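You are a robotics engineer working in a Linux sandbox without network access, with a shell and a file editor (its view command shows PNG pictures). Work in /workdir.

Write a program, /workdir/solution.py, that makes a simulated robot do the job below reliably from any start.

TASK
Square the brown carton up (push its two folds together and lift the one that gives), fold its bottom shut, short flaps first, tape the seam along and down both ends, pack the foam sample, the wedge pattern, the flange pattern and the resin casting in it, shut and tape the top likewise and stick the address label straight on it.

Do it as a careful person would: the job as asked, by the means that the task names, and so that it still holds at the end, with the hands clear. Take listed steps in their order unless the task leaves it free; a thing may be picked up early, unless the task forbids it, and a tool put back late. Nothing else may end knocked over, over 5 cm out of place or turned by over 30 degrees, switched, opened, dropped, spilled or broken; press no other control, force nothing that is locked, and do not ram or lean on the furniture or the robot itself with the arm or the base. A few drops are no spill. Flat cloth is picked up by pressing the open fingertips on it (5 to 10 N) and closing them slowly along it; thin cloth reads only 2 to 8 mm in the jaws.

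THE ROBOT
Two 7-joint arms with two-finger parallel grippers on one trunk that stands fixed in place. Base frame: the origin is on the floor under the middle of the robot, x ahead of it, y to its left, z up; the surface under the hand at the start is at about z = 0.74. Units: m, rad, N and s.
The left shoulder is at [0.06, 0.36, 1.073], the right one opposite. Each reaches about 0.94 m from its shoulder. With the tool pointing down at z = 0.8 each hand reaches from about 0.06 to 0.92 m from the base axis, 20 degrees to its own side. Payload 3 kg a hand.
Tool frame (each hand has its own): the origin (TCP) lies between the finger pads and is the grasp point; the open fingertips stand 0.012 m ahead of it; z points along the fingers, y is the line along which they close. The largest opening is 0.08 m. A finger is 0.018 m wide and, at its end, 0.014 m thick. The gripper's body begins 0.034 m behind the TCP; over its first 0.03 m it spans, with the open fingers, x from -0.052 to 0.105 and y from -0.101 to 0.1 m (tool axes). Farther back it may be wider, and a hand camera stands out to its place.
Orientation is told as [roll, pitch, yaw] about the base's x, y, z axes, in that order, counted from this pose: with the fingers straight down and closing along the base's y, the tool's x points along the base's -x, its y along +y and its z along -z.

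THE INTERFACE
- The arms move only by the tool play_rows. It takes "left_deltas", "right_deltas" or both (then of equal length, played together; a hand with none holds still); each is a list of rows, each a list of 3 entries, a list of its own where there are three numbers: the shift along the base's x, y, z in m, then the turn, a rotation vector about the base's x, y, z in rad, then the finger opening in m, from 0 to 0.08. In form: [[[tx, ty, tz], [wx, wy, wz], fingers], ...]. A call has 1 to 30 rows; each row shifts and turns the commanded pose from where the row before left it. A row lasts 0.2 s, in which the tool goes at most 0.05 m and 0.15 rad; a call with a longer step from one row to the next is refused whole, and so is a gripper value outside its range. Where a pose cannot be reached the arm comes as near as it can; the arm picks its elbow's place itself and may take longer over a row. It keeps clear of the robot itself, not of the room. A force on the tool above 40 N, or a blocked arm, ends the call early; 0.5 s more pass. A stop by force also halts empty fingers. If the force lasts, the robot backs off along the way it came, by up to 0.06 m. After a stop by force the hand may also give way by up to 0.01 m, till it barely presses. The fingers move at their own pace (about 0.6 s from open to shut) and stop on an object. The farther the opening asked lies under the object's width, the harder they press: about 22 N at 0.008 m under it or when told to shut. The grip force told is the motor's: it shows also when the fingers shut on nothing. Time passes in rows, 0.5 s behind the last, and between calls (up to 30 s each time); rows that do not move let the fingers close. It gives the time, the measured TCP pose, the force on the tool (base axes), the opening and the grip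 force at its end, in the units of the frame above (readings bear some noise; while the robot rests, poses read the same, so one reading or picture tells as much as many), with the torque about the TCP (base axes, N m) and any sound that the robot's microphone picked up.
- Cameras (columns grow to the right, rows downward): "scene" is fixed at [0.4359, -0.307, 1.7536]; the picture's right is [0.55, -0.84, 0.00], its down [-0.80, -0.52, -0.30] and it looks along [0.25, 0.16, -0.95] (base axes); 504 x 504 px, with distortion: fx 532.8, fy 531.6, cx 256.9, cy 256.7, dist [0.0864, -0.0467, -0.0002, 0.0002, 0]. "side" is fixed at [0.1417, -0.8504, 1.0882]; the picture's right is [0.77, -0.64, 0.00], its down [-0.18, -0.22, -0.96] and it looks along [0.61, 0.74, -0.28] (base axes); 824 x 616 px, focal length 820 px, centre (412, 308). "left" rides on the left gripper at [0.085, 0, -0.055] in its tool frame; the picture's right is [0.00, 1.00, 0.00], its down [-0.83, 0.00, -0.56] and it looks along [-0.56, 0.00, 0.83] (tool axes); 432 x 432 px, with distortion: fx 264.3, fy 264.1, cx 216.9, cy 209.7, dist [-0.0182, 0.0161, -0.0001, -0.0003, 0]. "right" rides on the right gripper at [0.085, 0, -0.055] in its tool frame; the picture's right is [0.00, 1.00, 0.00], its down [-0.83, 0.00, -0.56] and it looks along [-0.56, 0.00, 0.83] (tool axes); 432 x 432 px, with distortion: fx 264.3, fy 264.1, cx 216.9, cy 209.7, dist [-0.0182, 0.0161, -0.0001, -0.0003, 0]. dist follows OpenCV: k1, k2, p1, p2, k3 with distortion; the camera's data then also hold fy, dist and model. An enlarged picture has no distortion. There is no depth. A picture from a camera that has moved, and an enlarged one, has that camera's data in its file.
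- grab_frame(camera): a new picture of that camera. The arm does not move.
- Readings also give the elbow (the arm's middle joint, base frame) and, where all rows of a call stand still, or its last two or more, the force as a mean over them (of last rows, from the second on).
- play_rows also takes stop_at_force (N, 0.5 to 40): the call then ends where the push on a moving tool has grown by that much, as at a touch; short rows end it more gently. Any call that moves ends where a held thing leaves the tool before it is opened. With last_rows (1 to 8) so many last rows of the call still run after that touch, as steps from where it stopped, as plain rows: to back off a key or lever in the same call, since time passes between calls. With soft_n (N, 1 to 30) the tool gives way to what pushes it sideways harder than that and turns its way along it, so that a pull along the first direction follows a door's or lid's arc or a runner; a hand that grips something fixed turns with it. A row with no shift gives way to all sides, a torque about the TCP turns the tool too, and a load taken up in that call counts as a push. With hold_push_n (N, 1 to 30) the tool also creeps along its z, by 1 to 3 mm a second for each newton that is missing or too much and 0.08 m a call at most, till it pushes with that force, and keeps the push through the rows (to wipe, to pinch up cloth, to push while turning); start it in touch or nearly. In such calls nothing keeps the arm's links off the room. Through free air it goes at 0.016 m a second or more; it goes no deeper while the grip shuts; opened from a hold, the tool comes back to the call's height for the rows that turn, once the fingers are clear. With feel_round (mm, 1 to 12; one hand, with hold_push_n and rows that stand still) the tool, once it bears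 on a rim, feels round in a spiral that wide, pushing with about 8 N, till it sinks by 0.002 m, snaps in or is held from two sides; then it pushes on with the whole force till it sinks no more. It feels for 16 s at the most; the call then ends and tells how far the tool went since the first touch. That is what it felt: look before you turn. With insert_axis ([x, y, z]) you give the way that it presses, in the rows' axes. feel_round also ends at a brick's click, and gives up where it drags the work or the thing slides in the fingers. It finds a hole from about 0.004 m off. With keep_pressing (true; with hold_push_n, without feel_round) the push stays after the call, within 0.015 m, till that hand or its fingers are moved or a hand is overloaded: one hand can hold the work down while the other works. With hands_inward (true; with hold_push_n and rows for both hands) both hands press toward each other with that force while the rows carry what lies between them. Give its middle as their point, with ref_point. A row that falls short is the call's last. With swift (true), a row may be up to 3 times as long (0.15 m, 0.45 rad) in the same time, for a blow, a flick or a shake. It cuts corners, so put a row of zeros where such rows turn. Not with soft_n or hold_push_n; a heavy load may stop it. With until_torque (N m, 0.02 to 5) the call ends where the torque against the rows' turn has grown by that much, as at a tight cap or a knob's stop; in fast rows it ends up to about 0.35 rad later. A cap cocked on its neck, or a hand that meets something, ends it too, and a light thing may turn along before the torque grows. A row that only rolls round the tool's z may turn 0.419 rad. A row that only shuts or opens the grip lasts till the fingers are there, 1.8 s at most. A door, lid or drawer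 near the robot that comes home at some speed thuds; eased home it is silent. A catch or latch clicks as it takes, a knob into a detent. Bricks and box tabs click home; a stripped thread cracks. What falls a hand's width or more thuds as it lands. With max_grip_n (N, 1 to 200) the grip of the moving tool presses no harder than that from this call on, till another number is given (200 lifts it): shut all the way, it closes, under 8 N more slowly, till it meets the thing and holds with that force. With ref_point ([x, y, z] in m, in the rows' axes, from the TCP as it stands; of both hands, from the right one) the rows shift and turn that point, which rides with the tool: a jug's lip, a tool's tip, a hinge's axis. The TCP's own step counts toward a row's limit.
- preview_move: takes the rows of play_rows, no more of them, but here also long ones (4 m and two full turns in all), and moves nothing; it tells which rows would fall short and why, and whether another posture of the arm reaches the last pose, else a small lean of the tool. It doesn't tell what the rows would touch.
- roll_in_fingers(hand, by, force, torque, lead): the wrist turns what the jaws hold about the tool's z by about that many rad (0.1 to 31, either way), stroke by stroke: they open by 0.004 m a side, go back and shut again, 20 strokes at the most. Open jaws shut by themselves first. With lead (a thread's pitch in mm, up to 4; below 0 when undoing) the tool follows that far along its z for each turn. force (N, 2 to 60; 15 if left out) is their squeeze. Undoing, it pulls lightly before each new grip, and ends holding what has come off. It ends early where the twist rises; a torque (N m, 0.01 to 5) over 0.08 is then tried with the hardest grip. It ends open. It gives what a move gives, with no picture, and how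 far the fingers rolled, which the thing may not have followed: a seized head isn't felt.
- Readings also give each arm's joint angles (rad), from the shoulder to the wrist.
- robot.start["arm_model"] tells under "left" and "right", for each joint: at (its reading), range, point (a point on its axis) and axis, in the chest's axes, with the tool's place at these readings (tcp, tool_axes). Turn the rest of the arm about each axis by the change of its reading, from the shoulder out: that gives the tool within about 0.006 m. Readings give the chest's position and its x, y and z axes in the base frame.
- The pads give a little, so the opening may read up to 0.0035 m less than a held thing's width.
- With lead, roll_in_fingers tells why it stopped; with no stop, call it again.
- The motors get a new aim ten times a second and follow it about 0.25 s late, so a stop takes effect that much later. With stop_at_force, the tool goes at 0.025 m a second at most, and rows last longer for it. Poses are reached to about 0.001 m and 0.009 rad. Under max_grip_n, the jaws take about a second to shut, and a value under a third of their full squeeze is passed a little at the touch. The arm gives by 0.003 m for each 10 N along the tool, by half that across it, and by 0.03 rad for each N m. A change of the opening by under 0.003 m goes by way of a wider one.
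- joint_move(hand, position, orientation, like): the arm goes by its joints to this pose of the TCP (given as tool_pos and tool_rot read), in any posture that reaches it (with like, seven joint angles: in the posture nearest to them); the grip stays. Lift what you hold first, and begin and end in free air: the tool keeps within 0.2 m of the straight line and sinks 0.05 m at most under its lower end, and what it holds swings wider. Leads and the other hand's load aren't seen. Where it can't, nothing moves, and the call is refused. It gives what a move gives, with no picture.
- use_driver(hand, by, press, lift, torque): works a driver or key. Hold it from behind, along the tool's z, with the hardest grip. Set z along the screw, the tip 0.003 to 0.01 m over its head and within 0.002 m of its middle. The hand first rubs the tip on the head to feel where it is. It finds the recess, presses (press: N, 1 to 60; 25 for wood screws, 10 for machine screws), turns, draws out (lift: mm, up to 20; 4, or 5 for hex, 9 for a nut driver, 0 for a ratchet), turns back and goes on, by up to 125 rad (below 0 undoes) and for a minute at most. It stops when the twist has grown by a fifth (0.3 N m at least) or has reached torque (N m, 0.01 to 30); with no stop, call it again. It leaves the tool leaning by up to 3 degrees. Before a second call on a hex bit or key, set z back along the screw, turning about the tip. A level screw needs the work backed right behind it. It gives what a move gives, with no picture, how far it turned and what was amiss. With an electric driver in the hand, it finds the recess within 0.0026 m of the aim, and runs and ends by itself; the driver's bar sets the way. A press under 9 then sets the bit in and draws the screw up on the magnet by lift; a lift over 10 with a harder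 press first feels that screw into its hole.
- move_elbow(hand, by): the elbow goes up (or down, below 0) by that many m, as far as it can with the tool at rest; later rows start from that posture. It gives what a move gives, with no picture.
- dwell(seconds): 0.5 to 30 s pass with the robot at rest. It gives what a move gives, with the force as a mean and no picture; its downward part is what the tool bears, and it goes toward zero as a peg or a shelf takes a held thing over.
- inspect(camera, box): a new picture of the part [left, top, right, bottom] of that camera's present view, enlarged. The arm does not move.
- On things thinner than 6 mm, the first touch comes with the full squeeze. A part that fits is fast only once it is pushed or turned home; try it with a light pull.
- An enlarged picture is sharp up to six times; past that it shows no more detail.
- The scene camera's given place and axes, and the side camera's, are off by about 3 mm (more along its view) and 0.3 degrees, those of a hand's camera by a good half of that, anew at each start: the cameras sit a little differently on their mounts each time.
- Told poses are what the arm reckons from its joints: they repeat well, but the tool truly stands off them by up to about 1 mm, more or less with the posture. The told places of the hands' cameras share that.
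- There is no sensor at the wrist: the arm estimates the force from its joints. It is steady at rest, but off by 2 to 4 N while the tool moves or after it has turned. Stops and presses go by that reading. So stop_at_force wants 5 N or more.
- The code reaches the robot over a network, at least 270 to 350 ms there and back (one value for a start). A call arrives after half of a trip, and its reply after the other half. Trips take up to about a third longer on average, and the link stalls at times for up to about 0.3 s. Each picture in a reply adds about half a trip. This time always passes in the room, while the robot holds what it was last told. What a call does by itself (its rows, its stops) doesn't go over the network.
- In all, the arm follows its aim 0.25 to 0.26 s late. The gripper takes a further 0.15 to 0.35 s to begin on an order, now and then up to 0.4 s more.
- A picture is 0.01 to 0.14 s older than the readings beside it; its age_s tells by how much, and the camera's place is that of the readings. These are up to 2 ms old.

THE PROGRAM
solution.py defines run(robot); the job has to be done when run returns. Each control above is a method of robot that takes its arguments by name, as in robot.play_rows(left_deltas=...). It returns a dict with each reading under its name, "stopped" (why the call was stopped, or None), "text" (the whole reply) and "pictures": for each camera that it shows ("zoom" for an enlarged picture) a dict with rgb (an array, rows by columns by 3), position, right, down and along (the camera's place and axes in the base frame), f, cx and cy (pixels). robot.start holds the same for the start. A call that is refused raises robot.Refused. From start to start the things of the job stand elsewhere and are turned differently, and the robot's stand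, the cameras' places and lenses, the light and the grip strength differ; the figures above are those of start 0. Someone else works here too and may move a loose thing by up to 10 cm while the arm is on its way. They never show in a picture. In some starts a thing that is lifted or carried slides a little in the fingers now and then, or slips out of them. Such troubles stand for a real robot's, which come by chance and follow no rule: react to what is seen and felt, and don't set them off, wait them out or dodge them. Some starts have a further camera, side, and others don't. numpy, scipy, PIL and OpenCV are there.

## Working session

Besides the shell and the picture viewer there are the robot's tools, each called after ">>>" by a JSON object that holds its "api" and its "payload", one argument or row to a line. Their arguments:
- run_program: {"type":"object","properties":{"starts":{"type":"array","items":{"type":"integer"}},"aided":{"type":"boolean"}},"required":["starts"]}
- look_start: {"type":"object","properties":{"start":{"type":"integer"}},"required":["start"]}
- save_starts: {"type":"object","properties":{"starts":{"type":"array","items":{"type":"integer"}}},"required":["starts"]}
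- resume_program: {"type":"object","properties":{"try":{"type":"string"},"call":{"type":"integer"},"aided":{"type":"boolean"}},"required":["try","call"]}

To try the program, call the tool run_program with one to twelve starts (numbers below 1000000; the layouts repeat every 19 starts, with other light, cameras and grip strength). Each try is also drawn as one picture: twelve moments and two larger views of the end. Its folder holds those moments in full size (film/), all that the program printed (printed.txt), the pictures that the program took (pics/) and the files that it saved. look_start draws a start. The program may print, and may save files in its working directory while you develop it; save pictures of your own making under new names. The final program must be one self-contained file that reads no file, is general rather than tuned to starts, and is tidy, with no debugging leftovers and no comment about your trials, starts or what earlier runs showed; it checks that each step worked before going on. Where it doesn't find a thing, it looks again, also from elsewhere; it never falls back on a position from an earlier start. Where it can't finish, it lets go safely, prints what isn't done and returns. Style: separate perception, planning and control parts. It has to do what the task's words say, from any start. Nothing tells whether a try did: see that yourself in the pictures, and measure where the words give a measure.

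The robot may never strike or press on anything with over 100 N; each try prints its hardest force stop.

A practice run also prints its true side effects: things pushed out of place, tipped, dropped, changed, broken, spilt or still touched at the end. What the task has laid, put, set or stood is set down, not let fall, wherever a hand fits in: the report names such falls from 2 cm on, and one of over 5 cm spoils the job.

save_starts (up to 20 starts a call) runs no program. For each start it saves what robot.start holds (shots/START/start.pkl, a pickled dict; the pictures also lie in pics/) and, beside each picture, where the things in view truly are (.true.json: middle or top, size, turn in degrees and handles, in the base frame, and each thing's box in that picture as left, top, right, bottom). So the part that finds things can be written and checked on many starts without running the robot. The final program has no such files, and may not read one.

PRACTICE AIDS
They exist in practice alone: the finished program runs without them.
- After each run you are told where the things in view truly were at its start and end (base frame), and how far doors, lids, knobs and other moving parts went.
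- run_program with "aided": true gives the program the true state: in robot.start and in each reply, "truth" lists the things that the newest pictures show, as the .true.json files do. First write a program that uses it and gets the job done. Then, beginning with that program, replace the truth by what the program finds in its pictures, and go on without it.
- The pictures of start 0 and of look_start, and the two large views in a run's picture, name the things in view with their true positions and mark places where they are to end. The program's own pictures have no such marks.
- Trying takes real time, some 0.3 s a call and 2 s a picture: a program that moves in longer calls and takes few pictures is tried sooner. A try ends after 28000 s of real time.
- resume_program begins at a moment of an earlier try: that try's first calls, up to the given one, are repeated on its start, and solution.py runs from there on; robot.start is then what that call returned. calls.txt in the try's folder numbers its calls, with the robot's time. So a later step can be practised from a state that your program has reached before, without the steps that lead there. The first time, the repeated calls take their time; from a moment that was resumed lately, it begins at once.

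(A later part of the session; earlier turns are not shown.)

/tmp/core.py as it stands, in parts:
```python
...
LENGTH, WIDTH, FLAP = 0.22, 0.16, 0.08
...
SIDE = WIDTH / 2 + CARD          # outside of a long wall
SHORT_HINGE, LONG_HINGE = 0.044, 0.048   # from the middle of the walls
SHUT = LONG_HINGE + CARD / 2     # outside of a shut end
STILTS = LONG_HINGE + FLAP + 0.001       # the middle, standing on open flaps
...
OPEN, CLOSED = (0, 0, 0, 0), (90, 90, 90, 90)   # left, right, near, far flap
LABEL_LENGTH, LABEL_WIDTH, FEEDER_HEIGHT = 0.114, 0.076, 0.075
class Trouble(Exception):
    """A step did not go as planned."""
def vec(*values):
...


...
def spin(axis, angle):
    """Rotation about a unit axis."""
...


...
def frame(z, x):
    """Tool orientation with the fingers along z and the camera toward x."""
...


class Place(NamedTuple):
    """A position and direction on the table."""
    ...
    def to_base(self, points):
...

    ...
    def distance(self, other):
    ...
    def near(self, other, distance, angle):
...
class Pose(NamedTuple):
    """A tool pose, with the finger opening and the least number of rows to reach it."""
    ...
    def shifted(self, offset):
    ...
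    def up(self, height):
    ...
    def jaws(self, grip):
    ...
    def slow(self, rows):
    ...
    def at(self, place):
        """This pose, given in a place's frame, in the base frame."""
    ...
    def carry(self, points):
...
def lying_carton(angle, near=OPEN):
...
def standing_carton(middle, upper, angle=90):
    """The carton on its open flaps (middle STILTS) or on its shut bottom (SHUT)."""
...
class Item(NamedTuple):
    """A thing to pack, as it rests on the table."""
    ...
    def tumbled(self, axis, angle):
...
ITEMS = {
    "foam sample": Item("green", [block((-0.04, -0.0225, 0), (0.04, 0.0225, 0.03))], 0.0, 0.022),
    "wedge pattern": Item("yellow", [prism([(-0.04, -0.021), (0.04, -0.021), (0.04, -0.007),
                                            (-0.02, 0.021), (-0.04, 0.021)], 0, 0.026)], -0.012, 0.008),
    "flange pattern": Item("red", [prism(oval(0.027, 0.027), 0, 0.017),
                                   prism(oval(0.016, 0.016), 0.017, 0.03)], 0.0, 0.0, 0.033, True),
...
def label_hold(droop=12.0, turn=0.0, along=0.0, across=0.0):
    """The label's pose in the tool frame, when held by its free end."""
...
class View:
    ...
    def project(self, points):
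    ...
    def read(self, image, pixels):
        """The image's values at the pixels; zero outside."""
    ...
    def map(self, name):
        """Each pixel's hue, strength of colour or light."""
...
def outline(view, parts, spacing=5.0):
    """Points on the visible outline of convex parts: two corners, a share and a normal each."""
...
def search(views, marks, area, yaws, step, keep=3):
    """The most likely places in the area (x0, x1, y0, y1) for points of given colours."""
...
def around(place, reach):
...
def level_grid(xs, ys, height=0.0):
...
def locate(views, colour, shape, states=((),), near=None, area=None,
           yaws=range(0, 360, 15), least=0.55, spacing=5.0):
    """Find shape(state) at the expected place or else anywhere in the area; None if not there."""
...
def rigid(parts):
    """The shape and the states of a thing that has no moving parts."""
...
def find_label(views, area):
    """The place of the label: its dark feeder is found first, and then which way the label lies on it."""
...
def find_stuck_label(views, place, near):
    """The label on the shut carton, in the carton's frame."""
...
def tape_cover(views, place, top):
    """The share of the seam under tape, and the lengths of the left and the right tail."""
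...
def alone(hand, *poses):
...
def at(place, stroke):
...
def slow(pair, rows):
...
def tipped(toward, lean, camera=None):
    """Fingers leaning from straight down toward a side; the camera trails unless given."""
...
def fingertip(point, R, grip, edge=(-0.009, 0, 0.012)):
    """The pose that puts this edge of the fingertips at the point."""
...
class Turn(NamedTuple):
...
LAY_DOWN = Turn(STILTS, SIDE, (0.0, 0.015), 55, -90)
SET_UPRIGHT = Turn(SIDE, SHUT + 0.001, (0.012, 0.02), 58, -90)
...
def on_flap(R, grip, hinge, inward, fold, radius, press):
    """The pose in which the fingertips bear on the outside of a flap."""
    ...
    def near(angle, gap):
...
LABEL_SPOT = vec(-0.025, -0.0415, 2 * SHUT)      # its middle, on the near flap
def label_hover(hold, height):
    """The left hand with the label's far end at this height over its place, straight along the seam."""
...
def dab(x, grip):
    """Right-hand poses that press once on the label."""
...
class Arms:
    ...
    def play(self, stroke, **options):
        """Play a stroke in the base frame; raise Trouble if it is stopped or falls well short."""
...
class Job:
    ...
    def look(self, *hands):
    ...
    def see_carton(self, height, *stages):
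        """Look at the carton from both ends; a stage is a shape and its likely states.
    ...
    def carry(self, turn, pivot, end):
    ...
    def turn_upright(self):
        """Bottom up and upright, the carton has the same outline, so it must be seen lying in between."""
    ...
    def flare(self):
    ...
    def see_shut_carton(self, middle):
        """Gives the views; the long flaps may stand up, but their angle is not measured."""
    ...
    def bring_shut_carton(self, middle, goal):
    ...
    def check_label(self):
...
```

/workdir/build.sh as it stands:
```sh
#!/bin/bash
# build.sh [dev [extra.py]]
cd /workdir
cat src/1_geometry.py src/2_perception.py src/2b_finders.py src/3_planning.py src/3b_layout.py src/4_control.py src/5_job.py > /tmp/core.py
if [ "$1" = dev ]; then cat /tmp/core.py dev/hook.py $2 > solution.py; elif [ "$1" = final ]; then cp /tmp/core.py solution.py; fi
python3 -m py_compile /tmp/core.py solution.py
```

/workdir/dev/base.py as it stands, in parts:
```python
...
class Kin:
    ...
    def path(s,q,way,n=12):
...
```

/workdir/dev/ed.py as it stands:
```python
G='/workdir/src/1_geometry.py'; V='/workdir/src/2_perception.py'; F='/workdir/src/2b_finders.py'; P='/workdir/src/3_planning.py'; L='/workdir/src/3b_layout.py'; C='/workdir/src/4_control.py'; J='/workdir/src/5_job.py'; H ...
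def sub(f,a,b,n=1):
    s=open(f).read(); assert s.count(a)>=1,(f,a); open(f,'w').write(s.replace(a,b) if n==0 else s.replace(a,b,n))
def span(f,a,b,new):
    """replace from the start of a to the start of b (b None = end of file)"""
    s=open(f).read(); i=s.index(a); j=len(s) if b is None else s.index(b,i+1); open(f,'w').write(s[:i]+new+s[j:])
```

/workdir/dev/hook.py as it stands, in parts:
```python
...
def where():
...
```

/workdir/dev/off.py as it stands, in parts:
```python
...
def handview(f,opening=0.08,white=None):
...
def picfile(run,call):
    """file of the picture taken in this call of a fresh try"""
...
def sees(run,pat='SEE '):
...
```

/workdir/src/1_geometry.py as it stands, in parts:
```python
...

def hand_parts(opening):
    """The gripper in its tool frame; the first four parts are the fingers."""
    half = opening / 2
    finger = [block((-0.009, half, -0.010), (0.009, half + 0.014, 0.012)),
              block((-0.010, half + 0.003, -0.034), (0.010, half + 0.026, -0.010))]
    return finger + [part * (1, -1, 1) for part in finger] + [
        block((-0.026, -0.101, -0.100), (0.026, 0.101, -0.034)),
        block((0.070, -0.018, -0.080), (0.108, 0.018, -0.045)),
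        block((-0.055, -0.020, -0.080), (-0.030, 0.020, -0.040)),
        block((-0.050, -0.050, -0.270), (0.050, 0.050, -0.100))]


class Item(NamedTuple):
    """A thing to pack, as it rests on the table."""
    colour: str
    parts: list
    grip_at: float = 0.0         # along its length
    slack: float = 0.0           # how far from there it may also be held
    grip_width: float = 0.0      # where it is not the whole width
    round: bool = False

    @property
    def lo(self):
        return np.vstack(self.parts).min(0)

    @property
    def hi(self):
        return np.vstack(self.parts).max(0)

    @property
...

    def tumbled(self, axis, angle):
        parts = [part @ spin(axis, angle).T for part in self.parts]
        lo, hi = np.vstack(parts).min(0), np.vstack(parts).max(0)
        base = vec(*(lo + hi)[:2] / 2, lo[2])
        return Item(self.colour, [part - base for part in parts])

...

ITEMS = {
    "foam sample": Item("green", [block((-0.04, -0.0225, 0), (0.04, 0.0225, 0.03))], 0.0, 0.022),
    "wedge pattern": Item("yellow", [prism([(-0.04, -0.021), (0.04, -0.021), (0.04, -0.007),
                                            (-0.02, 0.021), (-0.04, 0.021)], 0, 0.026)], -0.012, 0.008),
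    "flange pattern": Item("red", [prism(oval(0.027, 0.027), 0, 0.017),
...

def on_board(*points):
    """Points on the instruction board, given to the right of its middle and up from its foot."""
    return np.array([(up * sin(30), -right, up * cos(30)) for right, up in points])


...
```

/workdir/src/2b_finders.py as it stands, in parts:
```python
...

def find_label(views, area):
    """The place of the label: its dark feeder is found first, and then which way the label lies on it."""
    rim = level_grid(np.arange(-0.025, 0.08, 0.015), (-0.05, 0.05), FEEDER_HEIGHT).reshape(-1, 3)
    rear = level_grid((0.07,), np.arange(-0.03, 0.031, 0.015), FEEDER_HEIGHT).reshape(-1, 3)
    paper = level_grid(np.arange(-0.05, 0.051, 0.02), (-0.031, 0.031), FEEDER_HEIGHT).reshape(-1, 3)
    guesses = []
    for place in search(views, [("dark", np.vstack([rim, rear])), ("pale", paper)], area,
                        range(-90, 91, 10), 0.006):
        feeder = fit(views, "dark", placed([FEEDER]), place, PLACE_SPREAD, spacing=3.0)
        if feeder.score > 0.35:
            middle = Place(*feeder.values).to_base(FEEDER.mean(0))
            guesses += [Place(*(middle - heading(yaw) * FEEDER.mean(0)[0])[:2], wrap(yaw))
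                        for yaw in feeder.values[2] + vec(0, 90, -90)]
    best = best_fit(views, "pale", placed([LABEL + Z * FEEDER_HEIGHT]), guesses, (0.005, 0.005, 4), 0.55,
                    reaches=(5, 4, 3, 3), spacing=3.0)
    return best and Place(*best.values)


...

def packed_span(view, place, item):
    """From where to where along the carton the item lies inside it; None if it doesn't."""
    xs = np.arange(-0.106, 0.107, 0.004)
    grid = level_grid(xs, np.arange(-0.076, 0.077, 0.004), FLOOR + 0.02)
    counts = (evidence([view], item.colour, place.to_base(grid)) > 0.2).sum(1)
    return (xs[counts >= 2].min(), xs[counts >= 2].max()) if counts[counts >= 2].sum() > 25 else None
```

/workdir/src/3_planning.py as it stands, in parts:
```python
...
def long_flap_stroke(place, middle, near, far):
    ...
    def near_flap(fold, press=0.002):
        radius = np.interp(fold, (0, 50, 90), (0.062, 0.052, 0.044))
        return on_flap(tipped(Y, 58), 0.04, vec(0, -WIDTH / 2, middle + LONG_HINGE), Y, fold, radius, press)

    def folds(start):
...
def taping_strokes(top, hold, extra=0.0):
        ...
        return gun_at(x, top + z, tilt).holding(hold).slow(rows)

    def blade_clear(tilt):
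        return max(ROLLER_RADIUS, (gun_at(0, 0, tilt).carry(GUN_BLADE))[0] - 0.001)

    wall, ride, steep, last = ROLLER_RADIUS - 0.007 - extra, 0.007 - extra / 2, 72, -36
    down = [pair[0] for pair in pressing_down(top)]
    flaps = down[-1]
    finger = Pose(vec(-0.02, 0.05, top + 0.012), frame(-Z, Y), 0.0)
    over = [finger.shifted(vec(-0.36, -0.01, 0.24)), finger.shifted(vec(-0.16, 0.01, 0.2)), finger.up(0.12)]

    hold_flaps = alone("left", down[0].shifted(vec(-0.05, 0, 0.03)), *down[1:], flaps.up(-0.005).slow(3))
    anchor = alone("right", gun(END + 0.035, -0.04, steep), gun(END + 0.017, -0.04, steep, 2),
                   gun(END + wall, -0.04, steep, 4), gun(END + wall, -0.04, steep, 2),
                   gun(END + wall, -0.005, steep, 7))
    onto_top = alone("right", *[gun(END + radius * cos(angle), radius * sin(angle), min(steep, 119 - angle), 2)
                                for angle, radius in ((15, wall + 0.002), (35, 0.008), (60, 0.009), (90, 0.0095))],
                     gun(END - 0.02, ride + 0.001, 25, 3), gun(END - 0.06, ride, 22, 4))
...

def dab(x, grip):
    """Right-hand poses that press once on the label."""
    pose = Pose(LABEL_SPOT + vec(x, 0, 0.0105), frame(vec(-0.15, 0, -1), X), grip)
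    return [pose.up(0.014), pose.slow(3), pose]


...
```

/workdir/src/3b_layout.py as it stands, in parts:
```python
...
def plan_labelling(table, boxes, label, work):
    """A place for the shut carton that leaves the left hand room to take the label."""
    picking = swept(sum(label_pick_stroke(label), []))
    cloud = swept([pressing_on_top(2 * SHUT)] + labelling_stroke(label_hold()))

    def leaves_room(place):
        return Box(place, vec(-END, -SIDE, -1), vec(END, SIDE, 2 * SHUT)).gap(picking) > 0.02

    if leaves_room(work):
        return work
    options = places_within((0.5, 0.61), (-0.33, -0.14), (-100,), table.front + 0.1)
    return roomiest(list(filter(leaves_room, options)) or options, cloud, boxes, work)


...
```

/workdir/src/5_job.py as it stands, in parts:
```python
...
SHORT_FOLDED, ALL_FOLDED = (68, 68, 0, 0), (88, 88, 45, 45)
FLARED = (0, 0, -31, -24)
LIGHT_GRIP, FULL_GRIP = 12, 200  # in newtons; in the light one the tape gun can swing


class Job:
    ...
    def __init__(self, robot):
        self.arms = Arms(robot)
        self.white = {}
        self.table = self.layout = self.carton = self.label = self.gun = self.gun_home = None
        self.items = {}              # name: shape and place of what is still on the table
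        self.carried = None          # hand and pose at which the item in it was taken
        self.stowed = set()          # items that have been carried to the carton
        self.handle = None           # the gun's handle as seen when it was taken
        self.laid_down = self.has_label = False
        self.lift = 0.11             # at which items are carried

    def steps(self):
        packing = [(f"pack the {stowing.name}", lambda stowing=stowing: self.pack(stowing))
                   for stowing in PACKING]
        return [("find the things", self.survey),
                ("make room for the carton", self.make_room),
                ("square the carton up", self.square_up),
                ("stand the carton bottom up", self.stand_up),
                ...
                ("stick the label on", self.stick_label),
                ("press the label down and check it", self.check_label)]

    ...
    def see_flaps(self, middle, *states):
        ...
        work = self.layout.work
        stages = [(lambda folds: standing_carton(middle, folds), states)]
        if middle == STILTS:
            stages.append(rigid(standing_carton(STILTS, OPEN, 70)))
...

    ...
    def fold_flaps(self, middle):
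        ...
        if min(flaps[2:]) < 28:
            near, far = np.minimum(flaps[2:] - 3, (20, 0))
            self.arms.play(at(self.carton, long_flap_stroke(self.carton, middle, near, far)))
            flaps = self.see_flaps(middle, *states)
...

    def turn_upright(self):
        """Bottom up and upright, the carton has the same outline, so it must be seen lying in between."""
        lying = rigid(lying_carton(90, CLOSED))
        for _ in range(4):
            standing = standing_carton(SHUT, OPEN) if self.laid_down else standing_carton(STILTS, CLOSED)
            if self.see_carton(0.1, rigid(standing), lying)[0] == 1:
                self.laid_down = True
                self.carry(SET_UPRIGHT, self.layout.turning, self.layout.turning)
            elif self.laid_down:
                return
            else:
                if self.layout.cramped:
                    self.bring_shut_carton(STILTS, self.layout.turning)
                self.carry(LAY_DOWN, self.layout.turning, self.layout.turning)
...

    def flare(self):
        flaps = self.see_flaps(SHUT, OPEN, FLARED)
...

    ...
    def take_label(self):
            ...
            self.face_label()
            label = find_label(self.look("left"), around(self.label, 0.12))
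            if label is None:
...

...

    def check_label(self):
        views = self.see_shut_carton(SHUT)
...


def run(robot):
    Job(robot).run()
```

View /workdir/v/m.png

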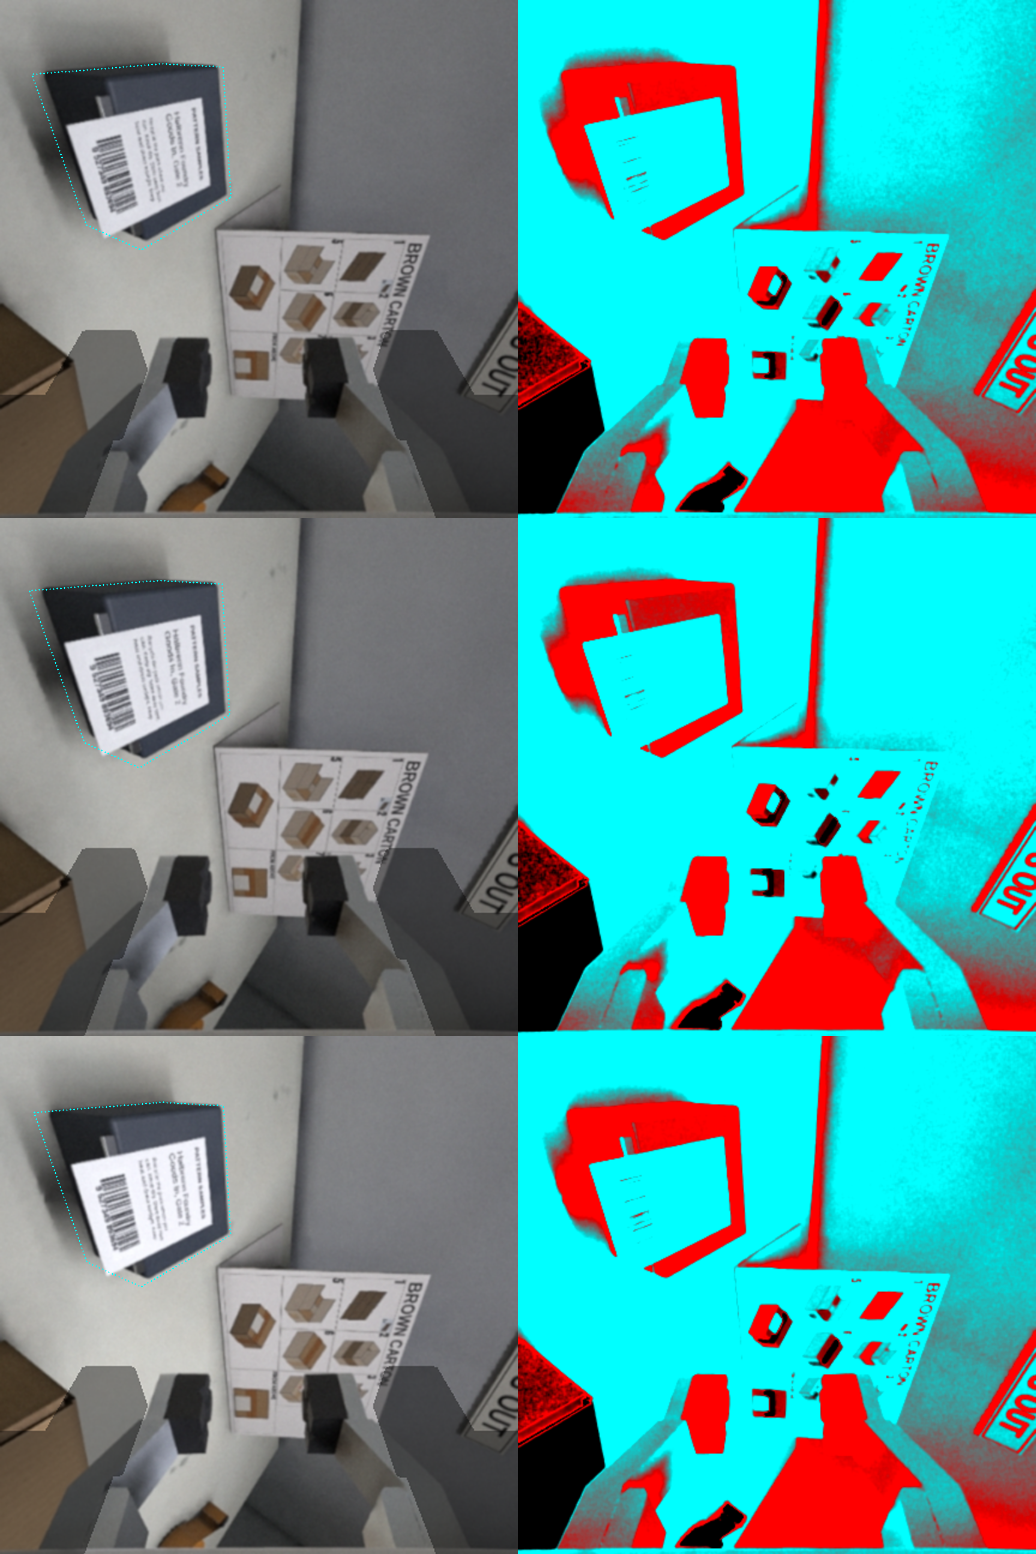

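```bash
cd /workdir && cat > /tmp/t.py <<'E'
exec(open('/workdir/dev/off.py').read())
run='052_start22'
fs=sorted(f for f in glob.glob(f'/workdir/runs/{run}/pics/*_left.png'))
ws=[handview(f).white for f in fs]
print([int(w.mean()) for w in ws])
w0=ws[1]; print(fs[1],w0)
lab=Place(0.806,0.036,-0.2)
for c in (294,304,314,324,339):
    f=picfile(run,c); 
    for w in (w0,None):
        v=handview(f,0.03,w)
        print(c, v.white, find_label([v],around(lab,0.12)), v.read(v.map('light'),v.project(lab.to_base(vec(0.03,0.03,0.075)))))
E
python3 /tmp/t.py
```

```text
[172, 181, 156, 142, 128, 118, 165, 142, 174, 130, 191, 171, 104, 124, 141, 153, 166, 158, 165, 156, 151, 166, 139, 139, 153, 126, 170, 105, 149, 117, 150, 113, 163, 153, 146, 161, 173, 162, 158, 166, 175, 166, 164, 174, 160, 157, 167, 146, 153, 167, 154, 157, 171, 167, 170, 186, 140, 161]
/workdir/runs/052_start22/pics/002_left.png [182.516 183.    178.374]
294 [182.516 183.    178.374] None 1.2064699
294 [165.557 165.38  161.582] Place(x=np.float64(0.8027607240681044), y=np.float64(0.04201875509508863), yaw=np.float64(-0.2332264581990891)) 1.3322952
304 [182.516 183.    178.374] None 1.2660904
304 [159.043 158.823 155.8  ] Place(x=np.float64(0.8028705083189164), y=np.float64(0.041860201045508444), yaw=np.float64(-0.2049158068700364)) 1.453681
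314 [182.516 183.    178.374] None 1.2246745
314 [154.564 154.413 150.963] Place(x=np.float64(0.8031942484215889), y=np.float64(0.04178971766748929), yaw=np.float64(-0.26972015043990666)) 1.4481739
324 [182.516 183.    178.374] None 1.2462418
324 [159.107 158.666 155.359] Place(x=np.float64(0.8038728314424162), y=np.float64(0.04104240730387065), yaw=np.float64(-0.34623360696319644)) 1.4325722
339 [182.516 183.    178.374] Place(x=np.float64(0.8043649770999187), y=np.float64(0.04081423850976848), yaw=np.float64(-0.424489014055829)) 1.3255587
339 [188.294 187.958 183.528] Place(x=np.float64(0.804366880923079), y=np.float64(0.04081229027849912), yaw=np.float64(-0.4225473317960916)) 1.2879434
```

```bash
cd /workdir && grep -n "STEP\|TROUBLE\|FIND_ITEM\|PACKED\|PLAN_\|SEE " runs/052_start28/log.txt | cut -c1-200 | head -120
```

```text
1:[0 0] STEP 0 find the things
7:[6 6] FIND_ITEM foam 597,41,-84.9 d-1.5,-4.9,0.1 0.75 cpu0.3
8:[6 6] FIND_ITEM wedge 682,175,58.5 d-0.2,-3.6,0.5 0.99 cpu0.3
9:[6 6] FIND_ITEM flange 505,55,0.8 d-1.4,-3.9,10.8 1.0 cpu0.0
10:[6 6] FIND_ITEM resin 400,96,73.3 d-1.6,-4.1,0.3 0.98 cpu0.2
12:[6 6] PLAN_LAYOUT 530,-240,-92.0 500,-270,-97.0 565,-120,-107.0 True cpu1.5
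13:[6 6] STEP 1 make room for the carton
14:[6 6] PLAN_DRAG 530,-240,-92.0 cpu0.1
15:[6 6] PLAN_PARKING 691,200,45.0 cpu0.0
17:[8 19] FIND_ITEM wedge 682,180,58.7 d0.1,1.3,0.7 0.93 cpu0.0
20:[10 26] PLAN_PARKING 691,200,45.0 cpu0.0
22:[12 28] FIND_ITEM wedge None - None cpu0.0
25:[15 34] FIND_ITEM wedge 745,158,95.9 d-3.4,-2.6,20.9 0.77 cpu0.3
26:[15 34] FIND_ITEM wedge 753,155,63.5 d4.6,-5.8,-11.5 0.62 cpu0.2
27:[15 34] FIND_ITEM wedge 748,159,74.2 d-0.2,-2.4,-0.8 0.84 cpu0.2
28:[15 34] FIND_ITEM wedge 743,158,86.4 d-5.3,-2.5,11.4 0.9 cpu0.2
29:[15 34] PLAN_PARKING 751,180,45.0 cpu0.0
31:[17 40] FIND_ITEM wedge 746,169,79.2 d-1.9,8.2,4.2 0.75 cpu0.0
35:[20 48] PLAN_PARKING 751,180,45.0 cpu0.0
37:[22 50] FIND_ITEM wedge 742,186,64.5 d2.1,7.7,-0.5 0.75 cpu0.0
40:[25 55] FIND_ITEM wedge 737,175,86.6 d-3.4,-2.8,21.6 0.66 cpu0.3
41:[25 55] FIND_ITEM wedge 737,175,-137.5 d-3.4,-3.1,157.5 0.6 cpu0.2
42:[25 55] FIND_ITEM wedge 740,177,63.8 d0.2,-1.4,-1.2 0.83 cpu0.3
43:[25 55] FIND_ITEM wedge 735,173,72.0 d-4.5,-4.8,7.0 0.92 cpu0.3
44:[25 55] TROUBLE can't get hold of the wedge pattern
47:[29 62] PLAN_DRAG 530,-240,-92.0 cpu0.2
48:[29 62] PLAN_PARKING 511,140,0.0 cpu0.2
50:[31 74] FIND_ITEM flange 508,59,2.0 d2.3,0.4,12.0 1.0 cpu0.0
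56:[36 88] PLAN_PARKING 611,180,270.0 cpu0.6
58:[38 93] FIND_ITEM foam 596,46,-84.7 d-1.7,0.5,0.3 0.99 cpu0.0
62:[41 101] TROUBLE stopped in row 8 (left hand): the held thing left the tool; the commanded pose is now the measured one
65:[45 107] PLAN_DRAG 530,-240,-92.0 cpu0.1
66:[45 107] PLAN_PARKING 611,180,270.0 cpu0.5
68:[47 111] FIND_ITEM foam None - None cpu0.0
71:[50 116] FIND_ITEM foam 604,116,-86.2 d-0.7,-3.2,-0.2 0.99 cpu0.2
72:[50 116] FIND_ITEM foam 604,116,-86.2 d-0.7,-3.2,-0.2 0.99 cpu0.2
73:[50 116] FIND_ITEM foam 605,116,94.2 d-0.1,-3.3,0.2 0.83 cpu0.2
74:[50 116] FIND_ITEM foam 605,116,94.2 d-0.1,-3.3,0.2 0.83 cpu0.2
75:[50 116] PLAN_PARKING 611,180,270.0 cpu0.1
77:[52 121] FIND_ITEM foam 604,119,-86.6 d-0.9,0.1,-0.6 1.0 cpu0.0
83:[57 134] STEP 2 square the carton up
85:[60 137] SEE square_up/see_lying_carton 620,-259,-109.8 stage 0 [3.] score 0.89 d0.3,-2.6,0.2 h0 a2 None cpu0.2
86:[60 137] PLAN_DRAG 530,-240,-92.0 cpu0.2
90:[67 151] SEE square_up/see_lying_carton 531,-241,-92.0 stage 0 [3.] score 0.89 d0.3,-2.8,0.0 h0 a2 None cpu0.2
97:[77 177] SEE square_up/see_lying_carton 531,-236,-92.1 stage 0 [64.] score 0.81 d1.2,-0.6,-1.1 h0 a64 None cpu0.2
98:[77 177] STEP 3 stand the carton bottom up
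100:[80 180] SEE stand_up 531,-236,-92.0 stage 1 [64.] score 0.82 d1.2,-0.8,-1.0 h0 a64 None cpu0.2
106:[87 209] SEE stand_up 523,-274,-92.1 stage 0 [88.] score 0.91 d0.7,-2.9,-0.1 h129 a87 [0. 0. 0. 0.] cpu0.2
110:[92 224] SEE stand_up 564,-124,-106.1 stage 0 [89.] score 0.88 d-0.9,-3.2,-0.1 h129 a88 [0. 0. 0. 0.] cpu0.2
111:[92 224] STEP 4 fold the bottom shut
113:[95 226] SEE fold_flaps/see_flaps 564,-125,-106.7 stage 0 [-1.  2. -1.  1.] score 0.82 d-0.4,-4.6,-0.7 h129 a88 [0. 0. 0. 0.] cpu0.3
118:[100 240] SEE fold_flaps/see_flaps 563,-133,-107.2 stage 0 [71. 70. -2. -1.] score 0.88 d0.3,-3.7,-1.2 h129 a87 [64. 60. -1. -2.] cpu0.3
124:[107 269] SEE fold_flaps/see_flaps 563,-135,-107.8 stage 0 [89. 88. 43. 41.] score 0.86 d-1.9,-3.3,-0.8 h129 a89 [88. 88. 41. 41.] cpu0.3
125:[107 269] STEP 5 tape the bottom
127:[110 271] SEE tape/taped/see_shut_carton 563,-135,-107.6 stage 1 [] score 0.84 d-1.8,-3.3,-0.6 h129 a89 [88. 88. 41. 41.] cpu0.1
132:[115 283] SEE tape/bring_shut_carton/see_shut_carton 565,-120,-108.8 stage 1 [] score 0.89 d0.1,-3.2,-1.8 h129 a89 [88. 87. 49. 46.] cpu0.1
161:[146 378] SEE tape/taped/see_shut_carton 563,-124,-108.0 stage 0 [] score 0.90 d-1.1,-3.8,-1.0 h129 a90 [90. 90. 90. 90.] cpu0.1
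163:[146 378] STEP 6 turn the carton upright
165:[149 381] SEE turn_upright 564,-124,-107.8 stage 0 [] score 0.89 d-0.6,-4.1,-0.8 h129 a90 [90. 90. 90. 90.] cpu0.1
169:[154 396] SEE turn_upright/bring_shut_carton/see_shut_carton 500,-269,-97.1 stage 0 [] score 0.91 d0.5,-2.5,-0.1 h129 a90 [90. 90. 90. 90.] cpu0.1
173:[159 413] SEE turn_upright 502,-272,-97.3 stage 1 [] score 0.86 d1.6,-2.2,-0.4 h84 a90 [nan nan nan nan] cpu0.1
178:[164 430] SEE turn_upright 499,-273,-98.0 stage 0 [] score 0.91 d-0.7,-2.3,-1.0 h50 a90 [-0. -0. -0.  1.] cpu0.1
179:[164 430] STEP 7 open the top wide
181:[167 432] SEE flare/see_flaps 500,-272,-97.6 stage 0 [ 1. -1.  2.  1.] score 0.92 d-0.1,-1.9,-0.6 h50 a90 [-0. -0. -0.  1.] cpu0.1
185:[172 450] SEE flare/see_flaps 565,-120,-107.7 stage 0 [ 0. -0.  2.  1.] score 0.94 d-0.9,-1.5,-0.7 h50 a90 [-0. -0.  1.  1.] cpu0.1
189:[177 466] SEE flare/see_flaps 571,-121,-108.2 stage 0 [  1.  -1.   6. -24.] score 0.85 d-0.3,-2.0,-0.2 h50 a90 [ -0.  -0. -30. -22.] cpu0.2
190:[177 466] TROUBLE a long flap is still in the way
198:[188 481] SEE flare/see_flaps 571,-121,-108.2 stage 0 [  1.  -2. -30. -24.] score 0.88 d-0.4,-1.9,-0.2 h50 a90 [ -0.  -0. -30. -22.] cpu0.1
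199:[188 481] STEP 8 pack the foam sample
202:[191 487] FIND_ITEM foam 610,180,-89.5 d-1.8,-0.1,-0.5 1.0 cpu0.0
214:[204 520] PACKED_SPAN -106,-62 fo -80,-10,22 y-91 t0 | we -334,69,11 y173 t90 | fl -226,-139,15 y-85 t0 | re -155,-228,17 y-179 t0 cpu0.0
215:[204 520] STEP 9 pack the wedge pattern
218:[207 526] FIND_ITEM wedge 741,186,66.8 d1.5,7.7,1.8 0.78 cpu0.0
232:[220 559] PACKED_SPAN 18,62 fo -85,-10,22 y-92 t0 | we 31,-24,20 y111 t0 | fl -238,-135,15 y-86 t0 | re -169,-226,17 y-180 t0 cpu0.0
233:[220 559] STEP 10 pack the flange pattern
236:[223 565] FIND_ITEM flange 510,142,-0.7 d0.7,1.8,12.3 1.0 cpu0.0
251:[239 597] PACKED_SPAN -26,18 fo -85,-10,22 y-92 t0 | we 34,-23,20 y113 t0 | fl -5,-20,32 y-126 t37 | re -169,-226,17 y-180 t0 cpu0.0
252:[239 597] STEP 11 pack the resin casting
255:[242 604] FIND_ITEM resin 401,101,73.4 d-0.9,0.5,0.4 0.93 cpu0.0
270:[258 637] PACKED_SPAN -26,10 fo -86,-10,22 y-92 t0 | we 76,-26,20 y111 t0 | fl 38,-23,32 y-126 t37 | re -8,-15,20 y90 t0 cpu0.0
271:[258 637] STEP 12 fold the top shut
273:[261 642] SEE fold_flaps/see_flaps 566,-136,-107.6 stage 0 [ -0.  -2. -29. -24.] score 0.87 d-0.7,-1.2,-0.6 h50 a90 [ -1.  -0. -30. -22.] cpu0.3
277:[266 657] SEE fold_flaps/see_flaps 567,-136,-106.5 stage 0 [ 70.  66. -30. -24.] score 0.93 d0.6,-1.6,-0.5 h50 a90 [ 57.  58. -30. -22.] cpu0.2
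282:[270 669] TROUBLE a pose is out of reach
292:[283 687] SEE fold_flaps/see_flaps 567,-136,-106.3 stage 0 [ 88.  83.  89. -24.] score 0.95 d0.1,-2.8,-0.3 h50 a90 [ 57.  58. -22. -22.] cpu0.2
294:[284 693] TROUBLE stopped in row 21 (right hand): the force on the tool passed its limit at 40 N (the readings are from after the stop); the commanded pose is now the measured one
302:[295 713] SEE fold_flaps/see_flaps 570,-135,-106.4 stage 0 [ 89.  84.  89. -24.] score 0.93 d0.1,-1.9,-0.4 h50 a90 [ 57.  58. -23. -22.] cpu0.2
305:[296 720] TROUBLE stopped in row 25 (right hand): the force on the tool passed its limit at 42 N (the readings are from after the stop); the commanded pose is now the measured one
313:[307 738] SEE fold_flaps/see_flaps 627,-124,-115.6 stage 0 [ 68.  66. -24. -27.] score 0.93 d-2.0,-1.8,-0.6 h50 a90 [ 57.  58. -25. -22.] cpu0.2
317:[312 754] SEE fold_flaps/see_flaps 567,-121,-106.9 stage 0 [ 88.  83.  89. -23.] score 0.91 d1.0,-3.3,0.1 h50 a90 [ 57.  58. -24. -22.] cpu0.3
320:[313 762] TROUBLE stopped in row 30 (right hand): the force on the tool passed its limit at 52 N (the readings are from after the stop); the commanded pose is now the measured one
```

```bash
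cd /workdir && for s in 26 31; do grep -A40 "STEP 14" runs/052_start$s/log.txt | grep -B3 -A4 "passed its limit" | cut -c1-260; done
```

```text
[271 717]   stick_label 4  l568,-46,918 F1,-2,3 w0 q2.4,-1.5,-1.8,2.0,-0.4,0.6,-3.0
[272 717] LABEL_SEEN middle 554,-95,891 yaw -106.4 true 555,-95,888 254.0 cpu0.0
[273 725]   stick_label 30  l571,-36,863 F-1,-3,2 w12 q2.5,-1.6,-1.9,2.0,-0.3,0.5,-3.1 r549,-109,854 F-3,-1,7 w30 q0.3,0.3,0.2,2.3,0.1,0.4,-0.9
[274 731]   stick_label 30  l599,60,986 F1,-3,-0 w12 q2.3,-1.0,-1.8,2.0,-0.3,0.8,-2.9 r549,-111,854 F-1,1,-1 w0 q0.3,0.3,0.2,2.3,0.1,0.4,-0.9 STOP stopped in row 22 (right hand): the force on the tool passed its limit at 40 N (the readings are from after the s
[275 733]   stick_label 4  l599,60,986 F1,-3,-0 w12 q2.3,-1.0,-1.8,2.0,-0.3,0.8,-2.9
[276 734]   stick_label/back_off 4  l603,75,1012 F0,-3,-2 w12 q2.2,-1.0,-1.7,2.0,-0.3,0.9,-2.9
[277 736]   stick_label/back_off 4  r549,-111,884 F-2,1,-2 w0 q0.2,0.3,0.2,2.3,0.1,0.5,-0.9
[278 739]   stick_label/back_off 12  l603,75,1072 F0,-2,0 w12 q2.2,-1.0,-1.6,1.9,-0.3,1.0,-2.8
[288 786]   stick_label 4  l549,-162,917 F-3,0,4 w0 q-0.3,1.2,1.2,1.9,0.4,0.3,-3.4
[289 786] LABEL_SEEN middle 540,-212,891 yaw -100.2 true 538,-212,886 261.0 cpu0.0
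[290 795]   stick_label 30  l550,-152,864 F-1,1,3 w12 q-0.3,1.4,1.2,1.9,0.2,0.2,-3.4 r536,-228,853 F-3,-1,9 w30 q-0.2,0.3,0.5,2.5,0.1,0.4,-1.2
[291 801]   stick_label 30  l568,-53,986 F-1,0,2 w12 q-0.5,0.7,1.2,2.0,0.2,0.5,-3.0 r536,-230,853 F1,-0,1 w14 q-0.2,0.2,0.5,2.5,0.1,0.4,-1.2 STOP stopped in row 22 (right hand): the force on the tool passed its limit at 40 N (the readings are from after the st
[292 803]   stick_label 4  l568,-53,986 F-1,0,1 w12 q-0.5,0.7,1.2,2.0,0.2,0.5,-3.0
[293 805]   stick_label/back_off 4  l570,-39,1012 F-1,-1,-0 w12 q-0.6,0.7,1.2,2.0,0.2,0.6,-3.0
[294 806]   stick_label/back_off 4  r535,-230,883 F2,0,-1 w14 q-0.3,0.2,0.5,2.5,0.1,0.5,-1.3
[295 810]   stick_label/back_off 12  l570,-39,1072 F-1,1,1 w12 q-0.7,0.6,1.3,2.0,0.2,0.7,-2.9
```

```bash
cd /workdir && cat > /tmp/e.py <<'E'
exec(open('/workdir/dev/ed.py').read())
# 1 near flap
sub(P,'''        return on_flap(tipped(Y, 58), 0.04, vec(0, -WIDTH / 2, middle + LONG_HINGE), Y, fold, radius, press)
''','''        R = tipped(Y, np.interp(fold, (0, 40), (45, 58)))
        return on_flap(R, 0.04, vec(0, -WIDTH / 2, middle + LONG_HINGE), Y, fold, radius, press)
''')
# 2 holding finger
sub(P,'''    finger = Pose(vec(-0.02, 0.05, top + 0.012), frame(-Z, Y), 0.0)
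''','''    finger = fingertip(vec(-0.02, 0.055, top + 0.004), spin(X, -8) @ spin(Y, -12) @ frame(-Z, Y), 0.0, (0, 0, 0.012))
''')
# 3 posture
sub(F,'''def packed_span(''','''def find_posture(views, near):
    """How the carton with its taped bottom rests, and where.  The postures differ little in outline."""
    def place_of(posture):
        found = locate(views, "card", *rigid(POSTURES[posture]), near, around(near, 0.07), near.yaw + vec(-5, 0, 5))
        return found and found.place

    place = place_of("bottom up")
    if place:
        if tape_cover(views, place, STILTS + SHUT)[0] > 0.5:
            return "bottom up", place
        top = place.to_base(level_grid(np.linspace(-0.09, 0.09, 19), np.linspace(-0.03, 0.06, 10), 2 * SIDE))
        if np.mean([np.percentile(view.read(view.map("light"), view.project(top)), 25) for view in views]) < 0.43:
            return "upright", place_of("upright") or place
    return "lying", place_of("lying") or near


def packed_span(''')
sub(G,'''def hand_parts(opening):''','''POSTURES = {"bottom up": standing_carton(STILTS, CLOSED), "lying": lying_carton(90, CLOSED),
            "upright": standing_carton(SHUT, OPEN)}


def hand_parts(opening):''')
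span(J,'    def turn_upright(self):','    def flare(self):','''    def turn_upright(self):
        turning = self.layout.turning
        for _ in range(5):
            views = self.see_carton(0.1, *map(rigid, POSTURES.values()))[2]
            posture, self.carton = find_posture(views, self.carton)
            if posture == "upright":
                return
            if posture == "bottom up" and self.layout.cramped:
                self.bring_shut_carton(STILTS, turning)
            self.carry(LAY_DOWN if posture == "bottom up" else SET_UPRIGHT, turning, turning)
        raise Trouble("it doesn't turn over")

''')
sub(J,'self.laid_down = self.has_label = False','self.has_label = False')
# 4 flaps
sub(J,'''        stages = [(lambda folds: standing_carton(middle, folds), states)]
''','''        stages = [(lambda folds: standing_carton(middle, np.minimum(folds, SPRUNG_BACK)), states)]
''')
sub(J,'''FLARED = (0, 0, -31, -24)
''','''FLARED = (0, 0, -31, -24)
SPRUNG_BACK = (110, 110, 58, 58)  # loose flaps stay no farther in than this
''')
sub(J,'''            near, far = np.minimum(flaps[2:] - 3, (20, 0))
''','''            near, far = np.minimum(flaps[2:], (begun[2], 3)) - 3
''')
# 5 label
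span(P,'def dab(x, grip):',None,'''def dab(spot, grip):
    """Right-hand poses that press once on the label."""
    pose = Pose(spot + Z * 0.0105, frame(vec(-0.15, 0, -1), X), grip)
    return [pose.up(0.014), pose.slow(3), pose]


def labelling_stroke(hold):
    """The far end goes down first, and the right hand holds it down while the left lets go."""
    touch = label_hover(hold, 0.0)
    far_end = LABEL_SPOT + X * LABEL_LENGTH / 2
    span = far_end - touch.p
    lowered = [touch._replace(p=far_end - vec(np.sqrt(span[0] ** 2 + span[2] ** 2 - height ** 2), span[1], -height))
               for height in np.linspace(-span[2], 0.024, 4)]
    let_go = lowered[-1].up(0.003).jaws(0.012)
    dabs = dab(LABEL_SPOT + X * 0.045, 0.03) + dab(LABEL_SPOT + X * 0.022, 0.03)
    stroke = alone("left", touch.up(0.015), *[pose.slow(3) for pose in lowered])
    stroke += alone("right", dabs[0].up(0.1), *dabs)
    stroke += alone("left", let_go.slow(4), let_go.shifted(-X * 0.03).slow(6),
                    Pose(let_go.p + vec(-0.1, 0, 0.12), tipped(X, 45, Y)))
    return stroke + alone("right", dabs[-1].up(0.014).slow(2), dabs[-1].up(0.1))


def pressing_stroke(middle):
    """The label is pressed along its middle from the stuck end on, and back along its edges."""
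    spots = [middle + X * x for x in np.linspace(0.047, -0.047, 5)]
    poses = []
    for line, grip in ((spots[1:], 0.012), (spots[::-1], 0.044)):
        dabs = [dab(spot, grip) for spot in line]
        poses += [dabs[0][0].slow(7)] + [pose for over, *down in dabs for pose in (over, *down, over)]
    return alone("right", poses[0].up(0.1).slow(1), *poses, poses[-1].up(0.1))
''')
sub(L,'labelling_stroke(label_hold()))','labelling_stroke(label_hold()) + pressing_stroke(LABEL_SPOT))')
span(J,'    def check_label(self):','\n\ndef run(robot):','''    def see_stuck_label(self):
        return find_stuck_label(self.see_shut_carton(SHUT), self.carton, LABEL_SPOT)

    def press_label(self):
        label = self.see_stuck_label()
        middle = LABEL_SPOT if label is None else vec(*label[:2], LABEL_SPOT[2])
        self.arms.play(at(self.carton, pressing_stroke(middle)))
        label = self.see_stuck_label()
        if label is None:
            raise Trouble("the label doesn't lie flat on the top")
        if abs(label[2]) > 6:
            print(f"The label is {abs(label[2]):.0f} degrees off straight.")
''')
sub(J,'("press the label down and check it", self.check_label)','("press the label down", self.press_label)')
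# 6 label finder
sub(F,'def find_label(views, area):','def find_label(views, area, near=None):')
sub(F,'''    guesses = []
    for place in search(views, [("dark"''','''    guesses = [near] if near else []
    for place in search(views, [("dark"''')
sub(F,'if feeder.score > 0.35:','if feeder.score > 0.25:')
sub(J,'find_label(self.look("left"), around(self.label, 0.12))','find_label(self.look("left"), around(self.label, 0.12), self.label)')
# 7 postures
span(G,'    def tumbled(self, axis, angle):','\n\nITEMS = {','''    def tumbled(self, R):
        """The item turned so; it is then held toward its highest part."""
        parts = [part @ R.T for part in self.parts]
        points = np.vstack(parts)
        lo, hi = points.min(0), points.max(0)
        base = vec(*(lo + hi)[:2] / 2, lo[2])
        peak = points[points[:, 2] > hi[2] - 0.001, 0].mean() - base[0]
        return Item(self.colour, [part - base for part in parts], (self.grip_at + peak) / 2)

    def postures(self):
        """The ways it may lie after a fall, the usual one first."""
        return [self] + [self.tumbled(R) for R in (spin(X, 180), spin(X, 90), spin(X, -90) @ spin(Z, self.slant))]
''')
sub(G,'''    round: bool = False
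''','''    round: bool = False
    slant: float = 0.0           # of its left side
''')
sub(G,'''0, 0.026)], -0.012, 0.008),''','''0, 0.026)], -0.012, 0.008, slant=25),''')
sub(G,'''}

def on_board''','''}


def on_board''')
E
python3 /tmp/e.py && ./build.sh && cat > /tmp/t.py <<'E'
exec(open('/workdir/dev/off.py').read())
import os
for it in ITEMS['wedge pattern'].postures(): print(it.lo,it.hi,it.grip_at)
for run in sorted(glob.glob('/workdir/runs/052_*')):
    run=os.path.basename(run)
    ws=[handview(f'/workdir/runs/{run}/pics/001_left.png' if os.path.exists(f'/workdir/runs/{run}/pics/001_left.png') else picfile(run,2)).white, handview(picfile(run,3)).white]
    out=[]
    for c,pl,views,l in sees(run,r'SEE turn_upright \d'):
        for v,w in zip(views,ws): v.white=w
        t0=time.time(); p,q=find_posture(views,pl)
        out.append("%s/%s d%.0f"%(p[:3],re.search(r' h(\d+)',l).group(1) if re.search(r' h(\d+)',l) else '?',1000*q.distance(pl)))
    print(run,out[:9])
run='052_start22'; w0=handview(picfile(run,2)).white; lab=Place(0.806,0.036,-0.2)
for c in (294,304,314,324,339):
    v=handview(picfile(run,c),0.03,w0); print(find_label([v],around(lab,0.12),lab),find_label([v],around(lab,0.12)))
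E
python3 /tmp/t.py
```

```text
[-0.04  -0.021  0.   ] [0.04  0.021 0.026] -0.012
[-0.04  -0.021  0.   ] [0.04  0.021 0.026] -0.008
[-0.04  -0.013  0.   ] [0.04  0.013 0.042] -0.020999999999999998
[-0.045 -0.013  0.   ] [0.045 0.013 0.047] -0.019688663992455654
052_start19 ['bot/129 d0', 'lyi/84 d0', 'upr/50 d0']
052_start20 ['bot/129 d1', 'lyi/84 d1', 'upr/50 d0']
052_start21 ['bot/129 d0', 'lyi/84 d1', 'upr/50 d0']
052_start22 ['bot/129 d0', 'lyi/84 d1', 'upr/50 d0']
052_start24 ['bot/129 d0', 'lyi/84 d1', 'upr/50 d1']
052_start26 ['bot/129 d0', 'lyi/84 d0', 'upr/50 d1']
052_start27 ['bot/129 d0', 'lyi/84 d0', 'upr/50 d0']
052_start28 ['bot/129 d1', 'lyi/84 d1', 'upr/50 d0']
052_start29 ['bot/129 d0', 'lyi/84 d35', 'upr/50 d2', 'lyi/83 d0', 'bot/129 d1']
052_start30 ['bot/129 d0', 'lyi/84 d0', 'upr/50 d0']
052_start31 ['bot/129 d0', 'lyi/84 d0', 'upr/50 d0']
052_start32 ['bot/129 d0', 'lyi/84 d1', 'upr/50 d0']
Place(x=np.float64(0.8027899345450737), y=np.float64(0.04200187460889382), yaw=np.float64(-0.22857725118889732)) None
Place(x=np.float64(0.8028948318520851), y=np.float64(0.04183986160682177), yaw=np.float64(-0.2094350810351985)) None
Place(x=np.float64(0.8032218507315841), y=np.float64(0.04176937895194529), yaw=np.float64(-0.2729563571088979)) None
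Place(x=np.float64(0.8038993670794015), y=np.float64(0.04101654885553333), yaw=np.float64(-0.34428967337180105)) None
Place(x=np.float64(0.8043876819577531), y=np.float64(0.040795770864678116), yaw=np.float64(-0.4230673915816161)) Place(x=np.float64(0.8043649770999187), y=np.float64(0.04081423850976848), yaw=np.float64(-0.424489014055829))
```

```bash
cd /workdir && printf 'SUBST = False\n' > /tmp/x.py && ./build.sh dev /tmp/x.py && cat /tmp/dry.sh | head -30 && bash /tmp/dry.sh 2>&1 | tail -15
```

```text
cd /workdir; (python3 dev/fake.py n 0 1 2 3 4 5 6 7 8 9 > /tmp/a.txt 2>&1 &  python3 dev/fake.py n 10 11 12 13 14 15 16 17 18 > /tmp/b.txt 2>&1; wait)
cat /tmp/a.txt /tmp/b.txt | grep -v "All done" | sed -e 's/np.float64//g' -e 's/calls.*cpu/cpu/' -e "s/[' ]\+/ /g" -e 's/make_room/mr/g' -e 's/turn_upright/tu/g' -e 's/park\/pick//g' -e 's/ pattern//g' -e 's/feeder/F/g' -e 's/0\.\([0-9]\{3\}\)/\1/g' | cut -c1-320
 File "<string>", line 824, in place_of
TypeError: dry.<locals>.<lambda>() takes 5 positional arguments but 7 were given
Traceback (most recent call last):
 File "/workdir/dev/fake.py", line 89, in <module>
 for i in map(int,sys.argv[2:]): dry(i)
 ~~~^^^
 File "/workdir/dev/fake.py", line 72, in dry
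 t0=time.process_time(); j=J(robot); j.run()
 ~~~~~^^
 File "<string>", line 1859, in run
 File "<string>", line 1866, in attempt
 File "<string>", line 2169, in tu
 File "<string>", line 827, in find_posture
 File "<string>", line 824, in place_of
TypeError: dry.<locals>.<lambda>() takes 5 positional arguments but 7 were given
```

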